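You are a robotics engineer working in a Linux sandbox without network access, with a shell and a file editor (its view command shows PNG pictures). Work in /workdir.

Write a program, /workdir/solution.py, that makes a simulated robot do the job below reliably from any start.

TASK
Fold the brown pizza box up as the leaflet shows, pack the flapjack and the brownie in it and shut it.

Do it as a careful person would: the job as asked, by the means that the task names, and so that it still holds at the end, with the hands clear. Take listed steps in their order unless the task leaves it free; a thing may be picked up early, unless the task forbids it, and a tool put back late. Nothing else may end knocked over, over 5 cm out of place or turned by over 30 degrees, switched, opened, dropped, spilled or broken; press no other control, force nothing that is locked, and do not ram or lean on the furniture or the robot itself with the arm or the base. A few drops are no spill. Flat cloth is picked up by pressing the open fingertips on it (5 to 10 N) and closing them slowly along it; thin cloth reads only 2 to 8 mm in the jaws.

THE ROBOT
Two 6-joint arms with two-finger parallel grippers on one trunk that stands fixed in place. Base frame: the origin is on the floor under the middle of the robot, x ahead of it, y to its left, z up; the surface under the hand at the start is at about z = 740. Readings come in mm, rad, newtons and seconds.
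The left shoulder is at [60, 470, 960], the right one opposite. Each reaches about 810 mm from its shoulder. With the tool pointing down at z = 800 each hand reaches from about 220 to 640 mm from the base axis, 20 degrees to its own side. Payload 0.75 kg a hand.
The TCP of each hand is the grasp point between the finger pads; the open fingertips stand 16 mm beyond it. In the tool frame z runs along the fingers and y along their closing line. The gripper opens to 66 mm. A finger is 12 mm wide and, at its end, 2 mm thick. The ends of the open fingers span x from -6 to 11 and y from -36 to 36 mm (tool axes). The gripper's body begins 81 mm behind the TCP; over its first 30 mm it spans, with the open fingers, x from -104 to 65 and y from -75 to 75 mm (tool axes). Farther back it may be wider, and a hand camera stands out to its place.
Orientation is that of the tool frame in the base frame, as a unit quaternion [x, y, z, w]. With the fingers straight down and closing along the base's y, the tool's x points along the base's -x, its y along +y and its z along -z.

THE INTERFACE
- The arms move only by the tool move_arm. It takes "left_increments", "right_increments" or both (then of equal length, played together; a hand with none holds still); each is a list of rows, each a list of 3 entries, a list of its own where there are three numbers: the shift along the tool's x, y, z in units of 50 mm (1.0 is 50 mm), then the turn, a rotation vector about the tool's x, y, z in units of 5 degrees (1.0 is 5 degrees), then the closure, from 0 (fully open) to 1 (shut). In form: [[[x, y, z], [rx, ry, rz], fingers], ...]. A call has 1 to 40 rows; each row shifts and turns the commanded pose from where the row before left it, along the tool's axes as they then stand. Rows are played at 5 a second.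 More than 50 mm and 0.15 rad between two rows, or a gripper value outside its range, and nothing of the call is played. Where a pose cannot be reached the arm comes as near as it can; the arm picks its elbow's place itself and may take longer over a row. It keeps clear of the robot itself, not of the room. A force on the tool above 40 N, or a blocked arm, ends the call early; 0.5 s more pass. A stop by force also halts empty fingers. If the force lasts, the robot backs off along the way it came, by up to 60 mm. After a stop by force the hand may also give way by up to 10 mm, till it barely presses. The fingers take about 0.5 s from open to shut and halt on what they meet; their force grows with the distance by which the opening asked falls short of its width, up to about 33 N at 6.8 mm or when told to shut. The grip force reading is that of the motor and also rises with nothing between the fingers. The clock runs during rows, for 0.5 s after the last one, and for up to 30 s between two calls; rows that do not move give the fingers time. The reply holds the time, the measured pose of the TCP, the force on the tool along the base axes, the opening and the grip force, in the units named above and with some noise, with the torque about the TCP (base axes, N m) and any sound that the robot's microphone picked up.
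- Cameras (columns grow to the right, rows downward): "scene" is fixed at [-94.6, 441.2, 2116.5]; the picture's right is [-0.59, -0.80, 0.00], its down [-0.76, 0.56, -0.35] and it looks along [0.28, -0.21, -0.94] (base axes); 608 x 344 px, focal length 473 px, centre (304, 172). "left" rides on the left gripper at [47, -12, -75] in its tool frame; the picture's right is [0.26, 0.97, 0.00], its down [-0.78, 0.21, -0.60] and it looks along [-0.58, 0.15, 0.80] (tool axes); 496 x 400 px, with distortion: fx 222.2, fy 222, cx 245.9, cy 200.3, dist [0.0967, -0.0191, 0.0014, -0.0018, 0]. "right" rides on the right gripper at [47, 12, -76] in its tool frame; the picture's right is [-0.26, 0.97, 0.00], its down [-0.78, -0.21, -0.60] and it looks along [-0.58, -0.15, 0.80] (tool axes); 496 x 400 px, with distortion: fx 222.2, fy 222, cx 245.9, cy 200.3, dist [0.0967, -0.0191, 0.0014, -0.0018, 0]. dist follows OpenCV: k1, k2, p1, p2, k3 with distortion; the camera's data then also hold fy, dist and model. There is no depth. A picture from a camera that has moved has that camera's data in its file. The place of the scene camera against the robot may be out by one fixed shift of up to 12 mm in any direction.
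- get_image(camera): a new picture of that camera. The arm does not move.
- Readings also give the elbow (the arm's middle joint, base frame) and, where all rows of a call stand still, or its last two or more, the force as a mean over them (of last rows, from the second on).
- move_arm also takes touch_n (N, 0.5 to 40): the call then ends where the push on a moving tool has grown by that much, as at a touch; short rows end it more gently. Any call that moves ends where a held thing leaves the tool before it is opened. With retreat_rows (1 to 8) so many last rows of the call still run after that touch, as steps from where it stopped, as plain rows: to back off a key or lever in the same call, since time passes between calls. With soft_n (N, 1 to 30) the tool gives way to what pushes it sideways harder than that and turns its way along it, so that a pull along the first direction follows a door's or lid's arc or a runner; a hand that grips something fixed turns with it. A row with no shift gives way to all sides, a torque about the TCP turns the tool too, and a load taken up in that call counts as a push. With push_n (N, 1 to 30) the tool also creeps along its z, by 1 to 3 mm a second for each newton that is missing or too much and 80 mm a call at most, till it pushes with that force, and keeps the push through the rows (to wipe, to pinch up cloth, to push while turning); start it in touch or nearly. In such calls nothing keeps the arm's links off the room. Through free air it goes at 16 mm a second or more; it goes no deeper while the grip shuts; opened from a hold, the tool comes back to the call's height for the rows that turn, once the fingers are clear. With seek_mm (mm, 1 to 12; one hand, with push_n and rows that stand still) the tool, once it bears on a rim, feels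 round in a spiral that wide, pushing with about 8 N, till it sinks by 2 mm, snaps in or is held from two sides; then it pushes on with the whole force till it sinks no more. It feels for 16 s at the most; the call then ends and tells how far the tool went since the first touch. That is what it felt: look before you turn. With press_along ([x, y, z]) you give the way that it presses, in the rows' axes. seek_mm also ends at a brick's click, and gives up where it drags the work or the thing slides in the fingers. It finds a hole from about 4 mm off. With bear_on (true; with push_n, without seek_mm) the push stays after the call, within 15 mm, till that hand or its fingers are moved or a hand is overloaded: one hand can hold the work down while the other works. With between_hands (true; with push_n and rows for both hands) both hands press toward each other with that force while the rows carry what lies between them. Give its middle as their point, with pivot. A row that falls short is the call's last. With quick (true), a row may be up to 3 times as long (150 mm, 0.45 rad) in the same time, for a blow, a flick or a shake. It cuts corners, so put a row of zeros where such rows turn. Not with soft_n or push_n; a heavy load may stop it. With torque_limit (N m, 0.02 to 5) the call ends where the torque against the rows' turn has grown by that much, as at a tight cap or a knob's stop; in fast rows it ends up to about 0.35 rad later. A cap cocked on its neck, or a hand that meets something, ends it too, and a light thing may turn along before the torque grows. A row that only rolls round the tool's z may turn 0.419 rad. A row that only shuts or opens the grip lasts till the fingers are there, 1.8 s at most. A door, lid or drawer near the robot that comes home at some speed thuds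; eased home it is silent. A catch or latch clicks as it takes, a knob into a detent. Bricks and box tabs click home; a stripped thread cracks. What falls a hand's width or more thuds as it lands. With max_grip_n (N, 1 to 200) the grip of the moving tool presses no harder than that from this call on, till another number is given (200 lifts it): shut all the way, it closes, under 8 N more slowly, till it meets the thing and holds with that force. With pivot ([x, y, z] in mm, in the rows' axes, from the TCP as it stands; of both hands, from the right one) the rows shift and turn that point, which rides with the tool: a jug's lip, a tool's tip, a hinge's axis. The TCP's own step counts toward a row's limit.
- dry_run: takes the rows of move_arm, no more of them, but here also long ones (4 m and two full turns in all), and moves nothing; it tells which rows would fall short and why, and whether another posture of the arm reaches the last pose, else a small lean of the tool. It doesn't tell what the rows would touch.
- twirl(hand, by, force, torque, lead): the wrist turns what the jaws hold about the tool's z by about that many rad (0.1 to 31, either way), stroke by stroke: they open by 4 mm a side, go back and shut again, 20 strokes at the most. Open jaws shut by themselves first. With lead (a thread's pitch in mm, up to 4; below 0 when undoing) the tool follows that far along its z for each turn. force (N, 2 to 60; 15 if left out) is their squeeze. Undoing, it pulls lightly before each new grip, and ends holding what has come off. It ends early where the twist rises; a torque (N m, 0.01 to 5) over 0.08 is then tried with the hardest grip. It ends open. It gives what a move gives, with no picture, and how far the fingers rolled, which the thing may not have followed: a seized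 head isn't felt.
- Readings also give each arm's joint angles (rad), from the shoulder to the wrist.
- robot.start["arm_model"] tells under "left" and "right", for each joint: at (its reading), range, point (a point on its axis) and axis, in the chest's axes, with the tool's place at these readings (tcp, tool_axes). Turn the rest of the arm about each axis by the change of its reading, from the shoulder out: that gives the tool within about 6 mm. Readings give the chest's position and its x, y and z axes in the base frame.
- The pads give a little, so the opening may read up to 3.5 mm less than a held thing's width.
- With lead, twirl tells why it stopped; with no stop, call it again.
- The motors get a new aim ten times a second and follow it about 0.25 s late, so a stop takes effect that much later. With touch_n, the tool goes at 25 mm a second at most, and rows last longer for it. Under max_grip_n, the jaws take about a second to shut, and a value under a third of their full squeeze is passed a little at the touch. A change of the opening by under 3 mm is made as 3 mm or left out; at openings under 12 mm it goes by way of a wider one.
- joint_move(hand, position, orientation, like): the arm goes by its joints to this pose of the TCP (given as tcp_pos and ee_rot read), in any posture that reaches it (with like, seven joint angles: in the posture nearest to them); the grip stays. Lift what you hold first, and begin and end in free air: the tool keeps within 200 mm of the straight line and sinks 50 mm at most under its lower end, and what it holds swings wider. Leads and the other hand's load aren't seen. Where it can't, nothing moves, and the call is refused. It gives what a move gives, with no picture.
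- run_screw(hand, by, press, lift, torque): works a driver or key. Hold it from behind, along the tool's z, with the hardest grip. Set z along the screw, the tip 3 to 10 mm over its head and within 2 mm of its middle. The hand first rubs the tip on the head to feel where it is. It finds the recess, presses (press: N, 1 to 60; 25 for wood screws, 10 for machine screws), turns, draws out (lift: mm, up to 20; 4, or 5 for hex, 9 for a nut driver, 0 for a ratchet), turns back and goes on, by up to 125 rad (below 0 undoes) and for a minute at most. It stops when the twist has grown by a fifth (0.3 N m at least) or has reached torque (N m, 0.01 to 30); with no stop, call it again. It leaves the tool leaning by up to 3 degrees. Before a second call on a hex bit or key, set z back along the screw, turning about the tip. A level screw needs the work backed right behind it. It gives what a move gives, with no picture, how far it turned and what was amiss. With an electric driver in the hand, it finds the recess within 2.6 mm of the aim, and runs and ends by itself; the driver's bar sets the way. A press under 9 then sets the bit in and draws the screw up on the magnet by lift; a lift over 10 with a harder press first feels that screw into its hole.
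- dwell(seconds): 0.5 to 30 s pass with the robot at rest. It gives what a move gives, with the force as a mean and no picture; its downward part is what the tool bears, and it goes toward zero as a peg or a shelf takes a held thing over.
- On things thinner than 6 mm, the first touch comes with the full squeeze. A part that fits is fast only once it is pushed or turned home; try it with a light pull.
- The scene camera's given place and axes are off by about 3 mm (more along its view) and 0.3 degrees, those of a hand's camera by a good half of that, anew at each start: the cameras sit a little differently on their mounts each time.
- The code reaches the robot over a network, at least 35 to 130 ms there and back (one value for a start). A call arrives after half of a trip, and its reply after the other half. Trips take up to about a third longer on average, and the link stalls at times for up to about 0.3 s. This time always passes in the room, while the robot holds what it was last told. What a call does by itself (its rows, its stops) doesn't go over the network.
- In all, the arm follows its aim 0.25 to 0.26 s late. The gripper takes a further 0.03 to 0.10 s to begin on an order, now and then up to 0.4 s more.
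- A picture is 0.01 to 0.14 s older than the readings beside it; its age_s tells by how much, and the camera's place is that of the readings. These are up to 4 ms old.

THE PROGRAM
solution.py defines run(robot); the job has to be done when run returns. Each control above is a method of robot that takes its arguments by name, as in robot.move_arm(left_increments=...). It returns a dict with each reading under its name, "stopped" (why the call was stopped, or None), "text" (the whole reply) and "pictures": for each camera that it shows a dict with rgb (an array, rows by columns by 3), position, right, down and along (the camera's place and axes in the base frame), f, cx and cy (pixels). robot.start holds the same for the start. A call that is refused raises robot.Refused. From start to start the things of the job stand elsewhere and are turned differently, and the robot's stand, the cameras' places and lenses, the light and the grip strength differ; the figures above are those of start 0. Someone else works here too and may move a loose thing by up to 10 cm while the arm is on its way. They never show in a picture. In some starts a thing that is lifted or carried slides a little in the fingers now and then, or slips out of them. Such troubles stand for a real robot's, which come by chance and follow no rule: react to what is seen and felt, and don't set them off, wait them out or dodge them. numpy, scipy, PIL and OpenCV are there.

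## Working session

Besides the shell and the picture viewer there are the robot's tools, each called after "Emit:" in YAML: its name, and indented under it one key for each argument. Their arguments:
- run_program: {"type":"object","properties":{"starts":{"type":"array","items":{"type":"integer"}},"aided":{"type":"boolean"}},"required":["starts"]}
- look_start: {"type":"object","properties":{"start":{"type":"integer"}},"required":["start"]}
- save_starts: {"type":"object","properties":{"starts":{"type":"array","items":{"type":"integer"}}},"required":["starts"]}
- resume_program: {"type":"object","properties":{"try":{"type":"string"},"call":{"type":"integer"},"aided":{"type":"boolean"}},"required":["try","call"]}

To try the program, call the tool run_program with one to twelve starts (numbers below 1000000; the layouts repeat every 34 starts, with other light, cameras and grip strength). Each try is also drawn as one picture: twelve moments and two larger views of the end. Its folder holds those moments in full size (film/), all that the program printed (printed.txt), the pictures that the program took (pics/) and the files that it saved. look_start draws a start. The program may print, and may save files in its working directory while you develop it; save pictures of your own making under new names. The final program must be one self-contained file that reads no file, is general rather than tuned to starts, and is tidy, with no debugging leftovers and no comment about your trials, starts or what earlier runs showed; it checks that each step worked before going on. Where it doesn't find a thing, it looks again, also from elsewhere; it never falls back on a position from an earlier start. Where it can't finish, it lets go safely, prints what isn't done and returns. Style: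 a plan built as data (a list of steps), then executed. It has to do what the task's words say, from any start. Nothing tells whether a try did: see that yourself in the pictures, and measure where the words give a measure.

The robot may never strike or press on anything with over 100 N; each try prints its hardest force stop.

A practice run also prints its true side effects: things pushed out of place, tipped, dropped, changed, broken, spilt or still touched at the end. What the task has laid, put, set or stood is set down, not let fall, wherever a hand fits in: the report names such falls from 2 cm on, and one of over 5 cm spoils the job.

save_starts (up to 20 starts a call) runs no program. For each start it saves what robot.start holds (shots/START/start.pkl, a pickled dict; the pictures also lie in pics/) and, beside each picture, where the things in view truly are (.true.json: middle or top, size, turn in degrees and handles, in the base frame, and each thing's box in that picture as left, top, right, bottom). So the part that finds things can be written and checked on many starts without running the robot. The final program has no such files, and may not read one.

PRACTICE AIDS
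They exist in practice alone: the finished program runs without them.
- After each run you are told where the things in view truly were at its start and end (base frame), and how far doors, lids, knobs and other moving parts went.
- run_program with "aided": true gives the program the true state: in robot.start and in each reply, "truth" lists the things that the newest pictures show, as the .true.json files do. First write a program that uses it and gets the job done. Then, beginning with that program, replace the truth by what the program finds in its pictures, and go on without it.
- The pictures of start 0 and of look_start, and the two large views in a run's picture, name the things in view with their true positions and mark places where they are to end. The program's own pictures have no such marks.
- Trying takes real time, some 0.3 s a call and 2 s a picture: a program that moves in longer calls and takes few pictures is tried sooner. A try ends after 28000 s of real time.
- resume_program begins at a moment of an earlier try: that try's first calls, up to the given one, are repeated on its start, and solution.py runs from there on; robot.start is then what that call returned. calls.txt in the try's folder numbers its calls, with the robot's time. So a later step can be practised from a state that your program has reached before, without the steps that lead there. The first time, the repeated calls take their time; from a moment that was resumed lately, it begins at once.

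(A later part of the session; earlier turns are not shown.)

```bash
cd /workdir; wc -l src/*.py; ls dev
```

```text
   115 src/a_geometry.py
   204 src/b_arm.py
   140 src/c_box.py
   317 src/d_vision.py
   224 src/e_rig.py
   182 src/f_roles.py
   452 src/g_steps.py
   137 src/h_plan.py
   127 src/i_look.py
    63 src/j_move.py
   194 src/k_bars.py
    76 src/l_run.py
  2231 total
arm.py
b.sh
base.py
exp.py
flatfit.py
go.py
kin.py
lg.sh
lib.py
mk.sh
mock.py
mock_extra.py
mockall.sh
mont.py
off.py
ops0.py
rooms.pkl
sm.sh
sub.py
tail.py
util.py
```

```bash
cd /workdir; cat src/a_geometry.py src/b_arm.py
```

```text
"""Fold the pizza box as its leaflet shows, pack the two bars in it and shut it.

Lengths are in mm, angles in degrees, forces in N. Poses are 4 x 4 matrices.
"""
import itertools
import re
from contextlib import suppress
from dataclasses import dataclass, field, replace

import cv2
import numpy as np
from scipy import ndimage, optimize
from scipy.sparse import coo_matrix
from scipy.sparse.csgraph import dijkstra
from scipy.spatial import cKDTree
from scipy.spatial.distance import cdist
from scipy.spatial.transform import Rotation

TABLE = 740.0                          # height of the table top
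PLATE_FRONT, PLATE_TOP, PLATE_END = 175.0, 850.0, 675.0      # the robot's mounting plate, with some room round it


class Trouble(Exception):
    """A step did not work."""


# ---------------------------------------------------------------- geometry

inv = np.linalg.inv
norm = np.linalg.norm


def sin(degrees):
    return np.sin(np.radians(degrees))


def cos(degrees):
    return np.cos(np.radians(degrees))


def atan(y, x):
    return np.degrees(np.arctan2(y, x))


def acos(x):
    return np.degrees(np.arccos(np.clip(x, -1, 1)))


def wrap(degrees, period=360):
    return (degrees + period / 2) % period - period / 2


def unit(v):
    return v / (norm(v, axis=-1, keepdims=True) + 1e-12)


def shift(x=0.0, y=0.0, z=0.0):
    xyz = np.stack(np.broadcast_arrays(x, y, z), -1)
    m = np.tile(np.eye(4), xyz.shape[:-1] + (1, 1))
    m[..., :3, 3] = xyz
    return m


def turn(axis, degrees):
    i, j = {'x': (1, 2), 'y': (2, 0), 'z': (0, 1)}[axis]
    m = np.tile(np.eye(4), np.shape(degrees) + (1, 1))
    m[..., i, i] = m[..., j, j] = cos(degrees)
    m[..., j, i] = sin(degrees)
    m[..., i, j] = -m[..., j, i]
    return m


def frame(position, axes):
    m = shift(*position)
    m[:3, :3] = axes
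    return m


def on_table(x, y, yaw):
    return shift(x, y, TABLE) @ turn('z', yaw)


def place_of(pose):
    """x, y and yaw of a pose that lies on the table."""
    return np.array([pose[0, 3], pose[1, 3], atan(pose[1, 0], pose[0, 0])])


def from_vector(v):
    """The pose given by a shift and a rotation vector."""
    return frame(v[:3], Rotation.from_rotvec(v[3:], degrees=True).as_matrix())


def to_vector(pose):
    return np.r_[pose[:3, 3], Rotation.from_matrix(pose[:3, :3]).as_rotvec(degrees=True)]


def apply(pose, points):
    return points @ np.swapaxes(pose[..., :3, :3], -1, -2) + pose[..., None, :3, 3]


def between(a, b, mm, degrees):
    """Poses from just after a up to b, no farther apart than given."""
    v = to_vector(inv(a) @ b)
    count = int(np.ceil(max(norm(v[:3]) / mm, norm(v[3:]) / degrees, 1e-3)))
    return [a @ from_vector(v * k / count) for k in range(1, count + 1)]


def grid(*axes):
    return np.stack(np.meshgrid(*axes, indexing='ij'), -1).reshape(-1, len(axes)).astype(float)


def pointing(azimuth, tilt, roll=0.0):
    """Fingers lean toward the azimuth, away from straight down; at roll 0 the jaws close across that way."""
    return turn('z', azimuth) @ turn('y', 180 - tilt) @ turn('z', roll)


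# ---------------------------------------------------------------- the arms

OPEN = 66.0
FULL_GRIP = 200
TIP = shift(5, 0, 16)                  # between the finger ends, from the TCP; all hand poses are of this point
AXES = 'zyyzyz'
LIMITS = np.array([[-120, -95, 15, -168, 27, -168], [120, 68, 168, 168, 119, 168]])  # the wrist stays bent one way
REACH = 601.0                          # shoulder to wrist
STIFFNESS = 1.3                        # N for each mm that the fingers are off their aim, roughly
SAG = np.array([0, -.15, -.17, -.34, -.17, 0])        # degrees per N m of the arm's own weight
GIVE = np.array([.63, .26, .27, .57, .54, 2.9])       # degrees per N m of load
MOST_GIVE = 5.2                                       # with more, the arm counts as blocked
PLAY = np.array([.24, .04, .14, .19, .17, .34])       # degrees by which friction holds a joint back ...
PLAY_PER_WEIGHT = np.array([0, .09, .13, 0, 0, 0])    # ... and more per N m that it bears

# The hand as balls (x, y, z, radius). The fingers' y counts from their pads.
FINGER_BALLS = np.array([[0, 1, -6, 6], [-2, 3, -22, 10], [-5, 6, -45, 16], [-8, 10, -72, 22]], float)
FINGER_CORNERS = np.array([[6, -1, 1], [6, 4, 1], [-6, -1, 1], [19, 28, -55], [14, 45, -90], [-35, -1, -90],
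                           [-35, 45, -90]], float)
BODY_BALLS = np.array([[x, y, -115, 27] for x in (-21, 3) for y in (-55, -19, 19, 55)]
                      + [[42, y, -107, 24] for y in (-10, 10)]
                      + [[-62, 0, -142, 36], [-98, 0, -142, 36]]
                      + [[-8, 0, z, 38] for z in (-160, -195, -228)], float)
FOREARM_BALLS = np.array([[0, 0, z, 36] for z in range(0, 290, 40)], float)
UPPER_ARM_BALLS = 5


def hand_balls(gap):
    finger = FINGER_BALLS + [0, gap / 2, 0, 0]
    return np.vstack([finger, finger * [1, -1, 1, 1], BODY_BALLS])


UPPER_HAND = hand_balls(0)[:, 2] < -30
ARM = slice(len(UPPER_HAND), None)     # the balls of forearm and upper arm


def placed(pose, balls):
    centres = apply(pose, balls[..., :3])
    return np.concatenate([centres, np.broadcast_to(balls[..., 3:], centres.shape[:-1] + (1,))], -1)


def apart(a, b):
    """The gap between each of the balls a and the nearest of the balls b."""
    flat = a.reshape(-1, 4)
    gaps = [(cdist(some[:, :3], b[:, :3]) - b[:, 3]).min(1) for some in np.array_split(flat, len(flat) // 2000 + 1)]
    return (np.concatenate(gaps) - flat[:, 3]).reshape(a.shape[:-1])


@dataclass
class Way:
    """A waypoint of one hand."""
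    pose: np.ndarray
    gap: float = OPEN
    load: tuple = (0, 0, 0)            # the force that the fingers are to exert there
    pace: float = 20                   # mm a row
    rest: int = 0                      # rows to stand still there

    def within(self, pose):
        return replace(self, pose=pose @ self.pose, load=pose[:3, :3] @ self.load)


class Arm:
    """Kinematics and compliance of one arm. Joint angles are true ones, and alike for both sides."""

    def __init__(self, name, start):
        self.name = name
        self.side = 1 if name == 'left' else -1
        model = start['arm_model'][name]
        point = np.array(model['point'])
        self.shoulder = point[1] + np.round(start['chest position'])
        upper = point[3] - point[1]
        self.upper, self.fore = norm(upper), norm(point[5] - point[3])
        self.bend = atan(norm(upper[:2]), upper[2]) - np.degrees(model['at'][1])
        self.hand = shift(z=norm(model['tcp'] - point[5])) @ TIP
        self.offset = np.zeros(6)      # true minus read joint angles
        self.seat = np.eye(4)          # takes the arm from where it should be mounted to where it is
        self.lean = np.zeros(6)        # the way that each joint last turned
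        self.load = np.zeros(3)
        self.read(start)
        self.gap = OPEN if self.width > OPEN - 3 else self.width
        self.mount = inv(self.read_tip) @ camera_pose(start['pictures'][name])   # as the robot takes it to be
        self.camera = self.mount       # as it is found to be
        self.sync()

    def frames(self, q):
        """The frames of the six joints and of the fingertips."""
        links = [shift(), shift(self.upper * sin(self.bend), 0, self.upper * cos(self.bend)),
                 shift(z=self.fore), shift(), shift(), self.hand]
        frames = [self.seat @ shift(*self.shoulder)]
        for j, link in enumerate(links):
            joint = frames.pop() @ turn(AXES[j], q[..., j])
            frames += [joint, joint @ link]
        return frames

    def forward(self, q):
        return self.frames(q)[-1]

    def solve(self, tip):
        """Joint angles for these poses, and how far inside the arm's range they lie (about in mm)."""
        wrist = inv(self.seat) @ tip @ inv(self.hand)
        w = wrist[..., :3, 3] - self.shoulder
        out, far = norm(w[..., :2], axis=-1), norm(w, axis=-1)
        azimuth, rise = atan(w[..., 1], w[..., 0]), atan(w[..., 2], out)
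        excess = self.upper ** 2 - self.fore ** 2
        lift = 90 - self.bend - rise - acos((far ** 2 + excess) / (2 * self.upper * far))
        pitch = 90 - rise + acos((far ** 2 - excess) / (2 * self.fore * far))
        m = turn('y', -pitch) @ turn('z', -azimuth) @ wrist
        q = np.stack([azimuth, lift, pitch - lift, atan(m[..., 1, 2], m[..., 0, 2]),
                      acos(m[..., 2, 2]), atan(m[..., 2, 1], -m[..., 2, 0])], -1)
        return q, np.minimum(self.slack(q), np.minimum(REACH - far, out - 170))

    @staticmethod
    def slack(q):
        housing = np.maximum(88 - q[..., 4], 125 - np.abs(q[..., 5]))   # it meets the forearm
        return 2 * np.minimum(np.minimum(q - LIMITS[0], LIMITS[1] - q).min(-1), housing)

    def balls(self, q, gap):
        """The hand, then forearm and upper arm, as balls."""
        frames = self.frames(q)
        upper = np.array([[0, 0, z, 45] for z in np.linspace(0, self.upper, UPPER_ARM_BALLS)])
        return np.concatenate([placed(frames[-1], hand_balls(gap)), placed(frames[2], FOREARM_BALLS),
                               placed(frames[1], upper)], -2)

    def read(self, reply):
        axes = Rotation.from_quat(reply[self.name + '_ee_rot']).as_matrix()
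        self.read_tip = frame(reply[self.name + '_tcp_pos'], axes) @ TIP
        self.q = self.solve(self.seat @ self.read_tip)[0] + self.offset
        self.tip = self.forward(self.q)
        self.width, self.force = reply[self.name + '_grip_width'], np.array(reply[self.name + '_wrist_force'])

    @property
    def holds_bar(self):
        return self.gap == 0 and 40 < self.width < 57

    def sync(self):
        """Take the place that the unloaded arm has got to as the one that it was sent to."""
        self.goal, self.load = self.q, np.zeros(3)
        self.sent = self.command(self.goal)

    def command(self, q):
        """The TCP pose to ask for, so that the soft joints come to rest at q under the present load."""
        frames = self.frames(q)
        at = np.array([f[:3, 3] for f in frames])
        axes = np.array([f[:3, 'xyz'.index(a)] for f, a in zip(frames, AXES)])

        def torque(point, force, joints):
            return (np.cross(point - at[:6], force) * axes).sum(1) * (np.arange(6) < joints) / 1000

        weight = (torque((at[1] + at[2]) / 2, [0, 0, -7.8], 2) + torque((at[2] + at[3]) / 2, [0, 0, -7.8], 4)
                  + torque(apply(frames[6], np.array([[-5, 0, -136]]))[0], [0, 0, -8.8], 6))
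        give = GIVE * torque(at[6], self.load, 6)
        give /= max(1, abs(give).max() / MOST_GIVE)
        ahead = SAG * weight + give + self.lean * (PLAY + PLAY_PER_WEIGHT * abs(weight))
        return inv(self.seat) @ self.forward(q - self.offset + ahead) @ inv(TIP)

    def aim(self, q):
        """The TCP pose and the opening to ask for, with q as the next goal."""
        self.lean = np.clip(self.lean + (q - self.goal) / .11, -1, 1)
        self.goal = q
        return self.command(q), self.gap

    def aims(self, ways):
        """The aims that lead through the waypoints on straight lines."""
        aims = []
        for way in ways:
            poses = between(self.forward(self.goal), way.pose, way.pace, 6)
            loads = np.linspace(self.load, way.load, len(poses) + 1)[1:]
            self.gap = way.gap
            for pose, self.load in zip(poses, loads):
                q, slack = self.solve(pose)
                if slack < -10 or abs(q - self.goal).max() > 40:
                    raise Trouble(f'the {self.name} hand cannot reach')
                aims.append(self.aim(q))
            aims += aims[-1:] * way.rest
        return aims

    def brace(self, load, count):
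        """So many aims by which the hand stays where it is and comes to exert that force."""
        aims = []
        for self.load in np.linspace(self.load, load, count + 1)[1:]:
            aims.append(self.aim(self.goal))
        return aims

    def rows(self, pose, gap, count):
        """So many rows for move_arm that lead from the last aim to this one."""
        whole, rows = to_vector(inv(self.sent) @ pose), []
        for k in range(count):
            step = to_vector(inv(from_vector(whole * k / count)) @ from_vector(whole * (k + 1) / count))
            rows.append([(step[:3] / 50).tolist(), (step[3:] / 5).tolist(), float(1 - gap / OPEN)])
        self.sent = pose
        return rows

    def swing(self, a, b):
        """Joint angles on the straight way in joint space from just after a up to b."""
        tips = self.forward(np.linspace(a, b, 9))[:, :3, 3]
        count = max(norm(np.diff(tips, axis=0), axis=1).max() * 8 / 44, norm(b - a) / 8.5, 1)
        return np.linspace(a, b, int(np.ceil(count)) + 1)[1:]


def camera_pose(picture):
    return frame(picture['position'], Rotation.from_matrix(
        np.array([picture['right'], picture['down'], picture['along']]).T).as_matrix())
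```

```bash
cd /workdir; cat src/c_box.py src/d_vision.py
```

```text
# ---------------------------------------------------------------- the things
# Box frame: origin under the middle of the base, x to the right side wall, y toward the lid.

CARD = 3.0


@dataclass
class Panel:
    outline: np.ndarray                # on the flat blank
    parent: str = ''
    hinge: tuple = (0, 0, 0)           # a point of the crease, and the way from the panel across it

    @property
    def crease(self):
        """A frame on the table under the crease, its x pointing away from the panel."""
        return shift(*self.hinge[:2]) @ turn('z', self.hinge[2])


def both_sides(half):
    return np.array(half + [(-x, y) for x, y in reversed(half)], float)


def blank_panels():
    panels = {
        'base': Panel(both_sides([(86.5, -91.5), (86.5, 91.5)])),
        'front wall': Panel(both_sides([(88, -148.5), (88, -91.5)]), 'base', (0, -91.5, 90)),
        'wall top': Panel(both_sides([(84.2, -155.4), (84.2, -148.5)]), 'front wall', (0, -148.5, 90)),
        'inner wall': Panel(both_sides([(34, -211.5), (35, -214.5), (63, -214.5), (64, -211.5), (81.4, -211.5),
                                        (84.2, -155.4)]), 'wall top', (0, -155.4, 90)),
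        'back wall': Panel(both_sides([(88, 91.5), (88, 148.5)]), 'base', (0, 91.5, -90)),
        'lid': Panel(both_sides([(83.5, 148.5), (83.5, 322)]), 'back wall', (0, 148.5, -90)),
        'flap': Panel(both_sides([(78.3, 322), (66.4, 372)]), 'lid', (0, 322, -90)),
    }
    wall = np.array([(86.5, -88.3), (144.2, -88.3), (144.2, 88.3), (86.5, 88.3)])
    ear = np.array([(89, 88.3), (142.4, 88.3), (142.4, 126.5), (132.5, 148.2), (89, 148.2)])
    wing = np.array([(82, 154), (92, 156.7), (104, 164.3), (115.5, 178.5), (124, 192.5), (132, 209.5), (132, 296.5),
                     (82, 316.3)])
    for side, u in (('right', 1), ('left', -1)):
        panels[f'{side} wall'] = Panel(wall * [u, 1], 'base', (86.5 * u, 0, 90 + 90 * u))
        panels[f'{side} wing'] = Panel(wing * [u, 1], 'lid', (82 * u, 250, 90 + 90 * u))
        for end, v in (('back', 1), ('front', -1)):
            panels[f'{side} {end} ear'] = Panel(ear * [u, v], f'{side} wall', (86.5 * u, 88.3 * v, -90 * v))
    return panels


def rim(outline, spacing, inset=0.0):
    """Points along an outline, and the way outward at each."""
    ahead = np.roll(outline, -1, 0)
    sense = np.sign((outline[:, 0] * ahead[:, 1] - outline[:, 1] * ahead[:, 0]).sum())
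    points, normals = [], []
    for a, b in zip(outline, ahead):
        length, along = norm(b - a), unit(b - a)
        if length > 3 * inset:
            for s in np.linspace(inset, length - inset, int((length - 2 * inset) / spacing + 1.5)):
                points.append(a + along * s)
                normals.append(sense * np.array([along[1], -along[0]]))
    return np.array(points), np.array(normals)


def with_column(points, value):
    return np.c_[points, np.broadcast_to(value, len(points))]


class Shape:
    """Flat panels joined by creases. Its state is x, y, yaw and one angle for each panel."""

    def __init__(self, panels, thickness):
        self.panels, self.thickness, self.names = panels, thickness, list(panels)
        self.pivots = [p.crease @ shift(z=thickness / 2) for p in panels.values()]
        rims = [rim(p.outline, 5, 3) for p in panels.values()]
        self.rim, self.normal = np.vstack([r[0] for r in rims]), np.vstack([r[1] for r in rims])
        self.owner = np.concatenate([np.full(len(r[0]), k) for k, r in enumerate(rims)])
        self.border = [rim(p.outline, 20)[0] for p in panels.values()]

    def parts(self, state):
        """For each panel, the pose that takes it from the flat blank to its place."""
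        poses = {'': on_table(state[..., 0], state[..., 1], state[..., 2])}
        for k, ((name, panel), pivot) in enumerate(zip(self.panels.items(), self.pivots)):
            poses[name] = poses[panel.parent] @ pivot @ turn('y', state[..., 3 + k]) @ inv(pivot)
        return np.stack([poses[name] for name in self.names], -3)

    def state(self, angles, place=(0, 0, 0)):
        return np.r_[place, [angles.get(name, 0.0) for name in self.names]]

    def balls(self, state, without=()):
        points = []
        for name, pose, border in zip(self.names, self.parts(state), self.border):
            middle = border.mean(0)
            for scale in (1, .65, .3) if np.ptp(border, axis=0).min() > 100 else (1,):
                if name not in without:
                    points.append(apply(pose, with_column(middle + scale * (border - middle), self.thickness / 2)))
        return with_column(np.vstack(points), self.thickness / 2)


BOX = Shape(blank_panels(), CARD)
BAR = Shape({'bar': Panel(both_sides([(26, -62.5), (26, 62.5)]))}, 16.0)
BAR_BALLS = BAR.balls(BAR.state({})) - [0, 0, TABLE, 0]


class Thing:
    """What is believed about one thing: its state and the covariance of that."""

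    def __init__(self, shape, place):
        self.shape, self.state = shape, shape.state({}, place)
        self.cov = np.eye(len(self.state)) * 1e-6
        self.lost = False              # it may lie elsewhere
        self.parking = 6.0             # what it costs to lay it aside, where a move of the box costs about 3
        self.handed_on = False         # it has been laid down for the other arm to take

    @property
    def pose(self):
        return on_table(*self.state[:3])

    @property
    def angles(self):
        return dict(zip(self.shape.names, self.state[3:]))

    def expect(self, index, value, spread):
        self.state[index] = value
        self.cov[index], self.cov[:, index] = 0, 0
        self.cov[index, index] = np.square(spread)

    def expect_place(self, place, mm, degrees):
        self.expect([0, 1, 2], place, [mm, mm, degrees])

    def expect_angles(self, angles, spread):
        for name, angle in angles.items():
            self.expect(3 + self.shape.names.index(name), angle, spread)

    def roughly(self, mm, degrees, fold_degrees=0):
        """The same belief, but less sure of the place and of the creases that are folded."""
        belief = Thing(self.shape, self.state[:3])
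        belief.expect_place(self.state[:3], mm, degrees)
        belief.expect_angles({name: angle for name, angle in self.angles.items() if abs(angle) > 3}, fold_degrees)
        return belief

    def balls(self):
        return self.shape.balls(self.state)


# ---------------------------------------------------------------- seeing

LEAFLET_WIDTH, LEAFLET_HEIGHT, LEAFLET_LEAN = 420.0, 265.0, 27.0
TABLE_FRONT, TABLE_BACK, TABLE_END = -450.0, 250.0, 650.0     # the table's edges, from the leaflet's lower edge
CELL = 4.0
MAP_X, MAP_Y = np.arange(-100, 1000, CELL), np.arange(-700, 900, CELL)
MAP = grid(MAP_X, MAP_Y).reshape(len(MAP_X), len(MAP_Y), 2)


class View:
    """A picture and the camera that took it."""

    def __init__(self, picture, arm=None):
        self.lens, self.arm = picture, arm
        self.read_q = arm.solve(arm.seat @ camera_pose(picture) @ inv(arm.mount))[0] if arm else None
        self.rgb = picture['rgb'].astype(np.float32)
        total = self.rgb.sum(2)
        self.brown = cv2.GaussianBlur((self.rgb[..., 0] - self.rgb[..., 2]) / (total + 30), (0, 0), .8)
        self.light = cv2.GaussianBlur(total / 3, (0, 0), .8)
        self.dark = .45 * np.percentile(self.light, 70)
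        for side in (1, -1) if arm else ():
            self.hide((FINGER_CORNERS + [0, arm.width / 2, 0]) * [1, side, 1], arm.mount)

    def hide(self, corners, pose):
        """Black out what lies behind a body with these corners."""
        for image in (self.light, self.brown):
            cv2.fillConvexPoly(image, cv2.convexHull(self.project(corners, pose).astype(np.int32)), 0)

    def hide_balls(self, balls):
        around = unit(grid(*[(-1, 0, 1)] * 3))
        for ball in placed(inv(self.pose), balls):
            if ball[2] > 1.5 * ball[3]:
                self.hide(ball[:3] + ball[3] * around, np.eye(4))

    @property
    def pose(self):
        if self.arm is None:
            return camera_pose(self.lens)
        return self.arm.forward(self.read_q + self.arm.offset) @ self.arm.camera

    def project(self, points, pose):
        d = apply(inv(pose), points)
        depth = np.maximum(d[..., 2], 1)
        x, y = d[..., 0] / depth, d[..., 1] / depth
        k1, k2, p1, p2, _ = self.lens.get('dist', [0] * 5)
        r2 = np.minimum(x * x + y * y, 3)
        radial, near = 1 + k1 * r2 + k2 * r2 * r2, r2 < 3
        x, y = (x * radial + near * (2 * p1 * x * y + p2 * (r2 + 2 * x * x)),
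                y * radial + near * (2 * p2 * x * y + p1 * (r2 + 2 * y * y)))
        f, fy = self.lens['f'], self.lens.get('fy', self.lens['f'])
        return np.stack([x * f + self.lens['cx'], y * fy + self.lens['cy']], -1).clip(-3e4, 3e4)

    def in_the_open(self, points):
        """Which points the robot's plate does not hide."""
        eye = self.pose[:3, 3]
        crossing = points[..., 0] + (eye[0] - points[..., 0]) * (PLATE_TOP - 15 - TABLE) / max(eye[2] - TABLE, 120)
        return crossing > PLATE_FRONT - 10

    def silhouette(self, shape, state, pose):
        mask = np.zeros(self.light.shape, np.uint8)
        for part, border in zip(shape.parts(state), shape.border):
            for z in np.linspace(0, shape.thickness, 2 + int(shape.thickness / 4)):
                corners = self.project(apply(part, with_column(border, z)), pose)
                cv2.fillPoly(mask, [np.round(corners * 16).astype(np.int32)], 1, shift=4)
        return mask

    def agreement(self, shape, states, pose):
        """For each state of a thing, the brown pixels that it covers less the grey ones."""
        masks, lit = np.array([self.silhouette(shape, state, pose) for state in states]), self.light > self.dark
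        level = (np.median(self.brown[lit & masks.all(0)]) + np.percentile(self.brown[lit], 15)) / 2
        return (masks * lit * vote(self.brown, level, .03)).sum((1, 2))

    def from_above(self, image, height=0.0):
        """The image laid out on the map of the table; not a number where it shows nothing."""
        points = with_column(MAP.reshape(-1, 2), TABLE + height)
        pixels = self.project(points, self.pose)
        pixels[~self.in_the_open(points)] = -9
        pixels = pixels.reshape(MAP.shape).astype(np.float32)
        return cv2.remap(image, pixels, None, cv2.INTER_LINEAR, borderValue=[np.nan] * 3)


def sample(image, pixels, outside=np.nan):
    return ndimage.map_coordinates(image, [pixels[..., 1], pixels[..., 0]], output=float, order=1, cval=outside)


def match_outline(view, shape, state, pose, reach):
    """Look for the step from brown to grey across the shape's silhouette, up to so many pixels off.

    Gives the points of the rim that ought to show, their panels, the way outward in the picture,
    and the pixels where the step was found (not a number where none was).
    """
    parts = shape.parts(state)[shape.owner]

    def world(points, z):
        return apply(parts, with_column(points, z)[:, None])[:, 0]

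    def pixels(points, z):
        return view.project(world(points, z), pose)

    middle = pixels(shape.rim, shape.thickness / 2)
    along = pixels(shape.rim + shape.normal[:, ::-1] * [-1, 1], shape.thickness / 2) - middle
    outward = unit(along[:, ::-1] * [-1, 1])
    facing = ((pixels(shape.rim + shape.normal, shape.thickness / 2) - middle) * outward).sum(1)
    outward *= np.sign(facing)[:, None]
    height = shape.thickness * (((pixels(shape.rim, shape.thickness) - middle) * outward).sum(1) > 0)
    at = pixels(shape.rim, height)
    covered = view.silhouette(shape, state, pose)
    shows = (abs(facing) > .12 * norm(along, axis=1)) & view.in_the_open(world(shape.rim, 0))
    for step in (2, 4):
        shows &= sample(covered, at + step * outward, 1) < .3
    shows &= (sample(view.light, at + 3 * outward, 0) > view.dark) & (sample(view.light, at - 3 * outward, 0) > 0)
    at, outward = at[shows], outward[shows]

    steps = np.arange(-reach - 3, reach + 3.1, .5)
    line = at[:, None] + outward[:, None] * steps[:, None]
    brown, light = sample(view.brown, line), sample(view.light, line)
    clear = (brown[:, :-12] - brown[:, 12:] > .06) & (light[:, 12:] > view.dark)
    slope = np.where(clear, brown[:, 4:-8] - brown[:, 8:-4], 0)
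    best, each = slope.argmax(1).clip(1, slope.shape[1] - 2), np.arange(len(at))
    before, peak, after = (slope[each, best + k] for k in (-1, 0, 1))
    found = (peak > .025) & (peak >= np.maximum(before, after))
    off = steps[6:-6][best] + .25 * (before - after) / np.minimum(before - 2 * peak + after, -1e-9)
    target = at + outward * np.where(found, off, np.nan)[:, None]
    return with_column(shape.rim, height)[shows], shape.owner[shows], outward, target


@dataclass
class Fit:
    state: np.ndarray
    cov: np.ndarray
    camera: np.ndarray
    camera_cov: np.ndarray
    due: int                           # points of the rim that ought to lie on an edge in the picture
    hits: int                          # those that do

    @property
    def share(self):
        return self.hits / max(self.due, 1)


def fit_outline(view, shape, state, cov, camera_spread, reaches):
    """The state of a thing and the pose of the camera that best explain its silhouette in a picture."""
    size, pose = len(state), view.pose
    start = np.r_[state, np.zeros(6)]
    prior = np.diag(np.r_[np.zeros(size), np.asarray(camera_spread, float) ** -2])
    prior[:size, :size] = inv(cov)
    x, information, misses = start.copy(), prior, np.zeros(0)
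    for reach in reaches:
        points, owner, outward, target = match_outline(view, shape, x[:size], pose @ from_vector(x[size:]), reach)
        found = np.isfinite(target[:, 0])
        misses = np.full(len(found), np.inf)
        if found.sum() < 8:
            break
        noise = max(.8, reach / 3)
        for _ in range(3):
            trials = x + .01 * np.vstack([np.zeros(len(x)), np.eye(len(x))])
            world = apply(shape.parts(trials[:, :size])[:, owner[found]], points[found, None])[..., 0, :]
            cameras = pose @ np.array([from_vector(v) for v in trials[:, size:]])
            errors = ((view.project(world, cameras) - target[found]) * outward[found]).sum(-1)
            slopes = (errors[1:] - errors[0]) / .01
            weights = 1 / (1 + (errors[0] / max(.6, reach / 5)) ** 2) / noise ** 2
            information = prior + (slopes * weights) @ slopes.T
            x -= np.linalg.solve(information, slopes @ (weights * errors[0]) + prior @ (x - start))
        misses[found] = abs(errors[0])
    cov = inv(information)
    return Fit(x[:size], cov[:size, :size], pose @ from_vector(x[size:]), cov[size:, size:], len(misses),
               int((misses < 1.3).sum()))


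def table_map(views, height=0.0):
    """Colours on the map, as multiples of the table's own; not a number where no picture shows anything."""
    layers = [np.full(MAP.shape[:2] + (3,), np.nan)]
    for view in views:
        brown, light, rgb = (view.from_above(image, height) for image in (view.brown, view.light, view.rgb))
        lit = (light > view.dark) & (norm(MAP - [400, 100], axis=-1) < 450)
        if lit.sum() > 300:
            grey = np.percentile(brown[lit], 20)
            shown = (light > view.dark) | (brown > grey + .1)
            layers.append(np.where(shown[..., None], rgb / np.median(rgb[lit & (brown <= grey + .01)], 0), np.nan))
    layers = np.sort(layers, 0)
    count = np.isfinite(layers).sum(0, keepdims=True)
    return sum(np.take_along_axis(layers, k, 0)[0] for k in (count // 2, (count - 1) // 2)) / 2


def brownness(colours):
    return (colours[..., 0] - colours[..., 2]) / colours.sum(-1)


def vote(values, level, width):
    """From -1 well below the level to 1 well above it, and 0 where nothing is known."""
    return np.nan_to_num(np.clip((values - level) / width, -1, 1)).astype(np.float32)


def best_places(evidence, stencil, yaws, count, spacing):
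    """The places (score, x, y, yaw) where a stencil, given for each yaw, agrees best with a map."""
    scores = np.array([cv2.filter2D(evidence, -1, stencil(yaw), borderType=cv2.BORDER_CONSTANT) for yaw in yaws])
    places = []
    for _ in range(count):
        k, i, j = np.unravel_index(scores.argmax(), scores.shape)
        places.append((scores[k, i, j], MAP_X[i], MAP_Y[j], yaws[k]))
        alike = abs(wrap(yaws - yaws[k])) < spacing[1]
        scores[alike[:, None, None] & (norm(MAP - MAP[i, j], axis=-1) < spacing[0])] = -np.inf
    return places


def footprint_stencil(shape, angles, fringe):
    """Weights that add up to 1 over the shape as seen from above, and to -1 over a fringe round it."""
    def stencil(yaw):
        parts = shape.parts(shape.state(angles, (0, 0, yaw)))
        borders = [apply(p, with_column(b, 0))[:, 1::-1] / CELL for p, b in zip(parts, shape.border)]
        half = int(max(abs(b).max() for b in borders) + fringe / CELL + 2)
        inside = np.zeros((2 * half + 1,) * 2, np.uint8)
        for border in borders:
            cv2.fillPoly(inside, [np.round((border + half) * 16).astype(np.int32)], 1, shift=4)
        around = (ndimage.distance_transform_edt(1 - inside) <= fringe / CELL) & (inside == 0)
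        return (inside / inside.sum() - around / around.sum()).astype(np.float32)
    return stencil


WIDE = (30, 30, 20, 12, 8, 5, 3, 3)
NARROW = (10, 10, 6, 4, 3, 3)
SCENE = [7, 7, 7, .3, .3, .3]          # how far a camera's pose may be out: the scene's,
LOOSE = [12, 12, 12, 4, 4, 4]          # a hand's before its arm is calibrated,
TIGHT = [1, 1, 1, .2, .2, .2]          # and after


def find_box(views, angles, yaws, hand_spread):
    """The box, folded by these angles, or None. The first view is the scene's."""
    evidence = vote(brownness(table_map(views)), .09, .03)
    best, most = None, 60
    for _, *place in best_places(evidence, footprint_stencil(BOX, angles, 40), yaws, 4, (60, 40)):
        box, score = Thing(BOX, place), 0
        box.expect_place(place, 25, 6)
        box.expect_angles({name: angle for name, angle in angles.items() if angle}, 3)
        for view in views:
            fit = fit_outline(view, BOX, box.state, box.cov, *((hand_spread, WIDE) if view.arm else (SCENE, NARROW)))
            score += fit.hits * fit.share ** 2
            if fit.hits > 25 and fit.share > .45:
                box.state, box.cov = fit.state, fit.cov
        if score > most:
            best, most = box, score
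    return best


def find_leaflet(colours):
    """A frame at the middle of the leaflet's lower edge, or None."""
    def stencil(yaw):
        cells = grid(*[np.arange(-70, 71) * CELL] * 2)
        deep, along = (cells @ turn('z', yaw)[:2, :2]).T
        within = abs(along) < LEAFLET_WIDTH / 2
        paper = within & (deep > 0) & (deep < 14)
        front = within & (deep < 0) & (deep > -24)
        ends = ~within & (abs(along) < LEAFLET_WIDTH / 2 + 50) & (abs(deep) < 14)
        return (paper / paper.sum() - (front / front.sum() + ends / ends.sum()) / 2).reshape(141, 141).astype(np.float32)

    score, *place = best_places(vote(colours[..., 2], 1.25, .2), stencil, np.arange(-90, 91, 1.5), 1, (0, 0))[0]
    return on_table(*place) if score > 1 else None


def find_bar(views, room, bar):
    """Look in the views for a bar on the table, apart from the other things. Tells whether there is one."""
    cells = with_column(MAP.reshape(-1, 2), TABLE)
    deep, along, _ = apply(inv(room.leaflet), cells).T
    hidden = (deep > -5) & (abs(along) < LEAFLET_WIDTH / 2 + deep / 3) | (room.support(cells) < -25)
    known = np.vstack([thing.balls() for thing in [room.box] + room.bars if not thing.lost])
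    hidden |= apart(with_column(cells, 0), known * [1, 1, 0, 0] + [0, 0, TABLE, 0]) < 17
    evidence = vote(brownness(table_map(views, BAR.thickness / 2)), .075, .03)
    evidence[hidden.reshape(evidence.shape)] = -1
    score, *place = best_places(evidence, footprint_stencil(BAR, {}, 16), np.arange(-90, 90, 6.), 1, (0, 0))[0]
    found = Thing(BAR, place).roughly(8, 6)
    if score > .8 and sum(track(view, found) for view in views if view.arm):
        bar.state, bar.cov, bar.lost = found.state, found.cov, False
    return not bar.lost


def track(view, thing, reaches=NARROW):
    """Correct the belief about a thing by a picture. Tells whether the picture shows it where it was thought to be."""
    fit = fit_outline(view, thing.shape, thing.state, thing.cov, TIGHT, reaches)
    if fit.hits < 20 or fit.share < .55:
        return False
    thing.state, thing.cov = fit.state, fit.cov
    return True


def calibrate(arms, views, blank):
    """Find the joint offsets and camera mounts that make all hand views agree on one flat blank. Tells whether they do."""
    joints, camera, seat = [1, .4, .55, 3, 1.8, 3], [1.3, 1.3, 3, .15, .15, .15], [4.5, 4.5, 1.5, .25, .25]
    spread = np.r_[np.tile(joints + camera + seat, 2), 30, 30, 6]
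    place = blank.state[:3].copy()
    x = np.zeros(len(spread))

    def adopt(x):
        for arm, part in zip(arms, x[:-3].reshape(2, -1)):
            arm.offset, arm.camera = part[:6].copy(), arm.mount @ from_vector(part[6:12])
            arm.seat = shift(*arm.shoulder) @ from_vector(np.r_[part[12:], 0]) @ shift(*-arm.shoulder)
        blank.expect_place(place + x[-3:], .01, .001)

    def misfits(x):
        adopt(x)
        return np.concatenate([x / spread] + [weight @ to_vector(inv(blank.pose @ seen) @ view.pose)
                                              for view, seen, weight in sights])

    for reaches in (WIDE, WIDE[2:], NARROW):
        adopt(x)
        sights = []
        for view in views:
            fit = fit_outline(view, BOX, blank.state, blank.cov, [20, 20, 20, 5, 5, 5], reaches)
            if fit.hits > 40 and fit.share > .55:
                cov = fit.camera_cov + np.diag([.4] * 3 + [.1] * 3) ** 2
                sights.append((view, inv(blank.pose) @ fit.camera, np.linalg.cholesky(inv(cov)).T))
        result = optimize.least_squares(misfits, x, loss='soft_l1', f_scale=2, x_scale=spread)
        x = result.x
    adopt(x)
    agree = [view.arm for view in views if fit_outline(view, BOX, blank.state, blank.cov, TIGHT, (3, 3)).share > .6]
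    return len(agree) >= .75 * len(views) and all(agree.count(arm) >= 4 for arm in arms)
```

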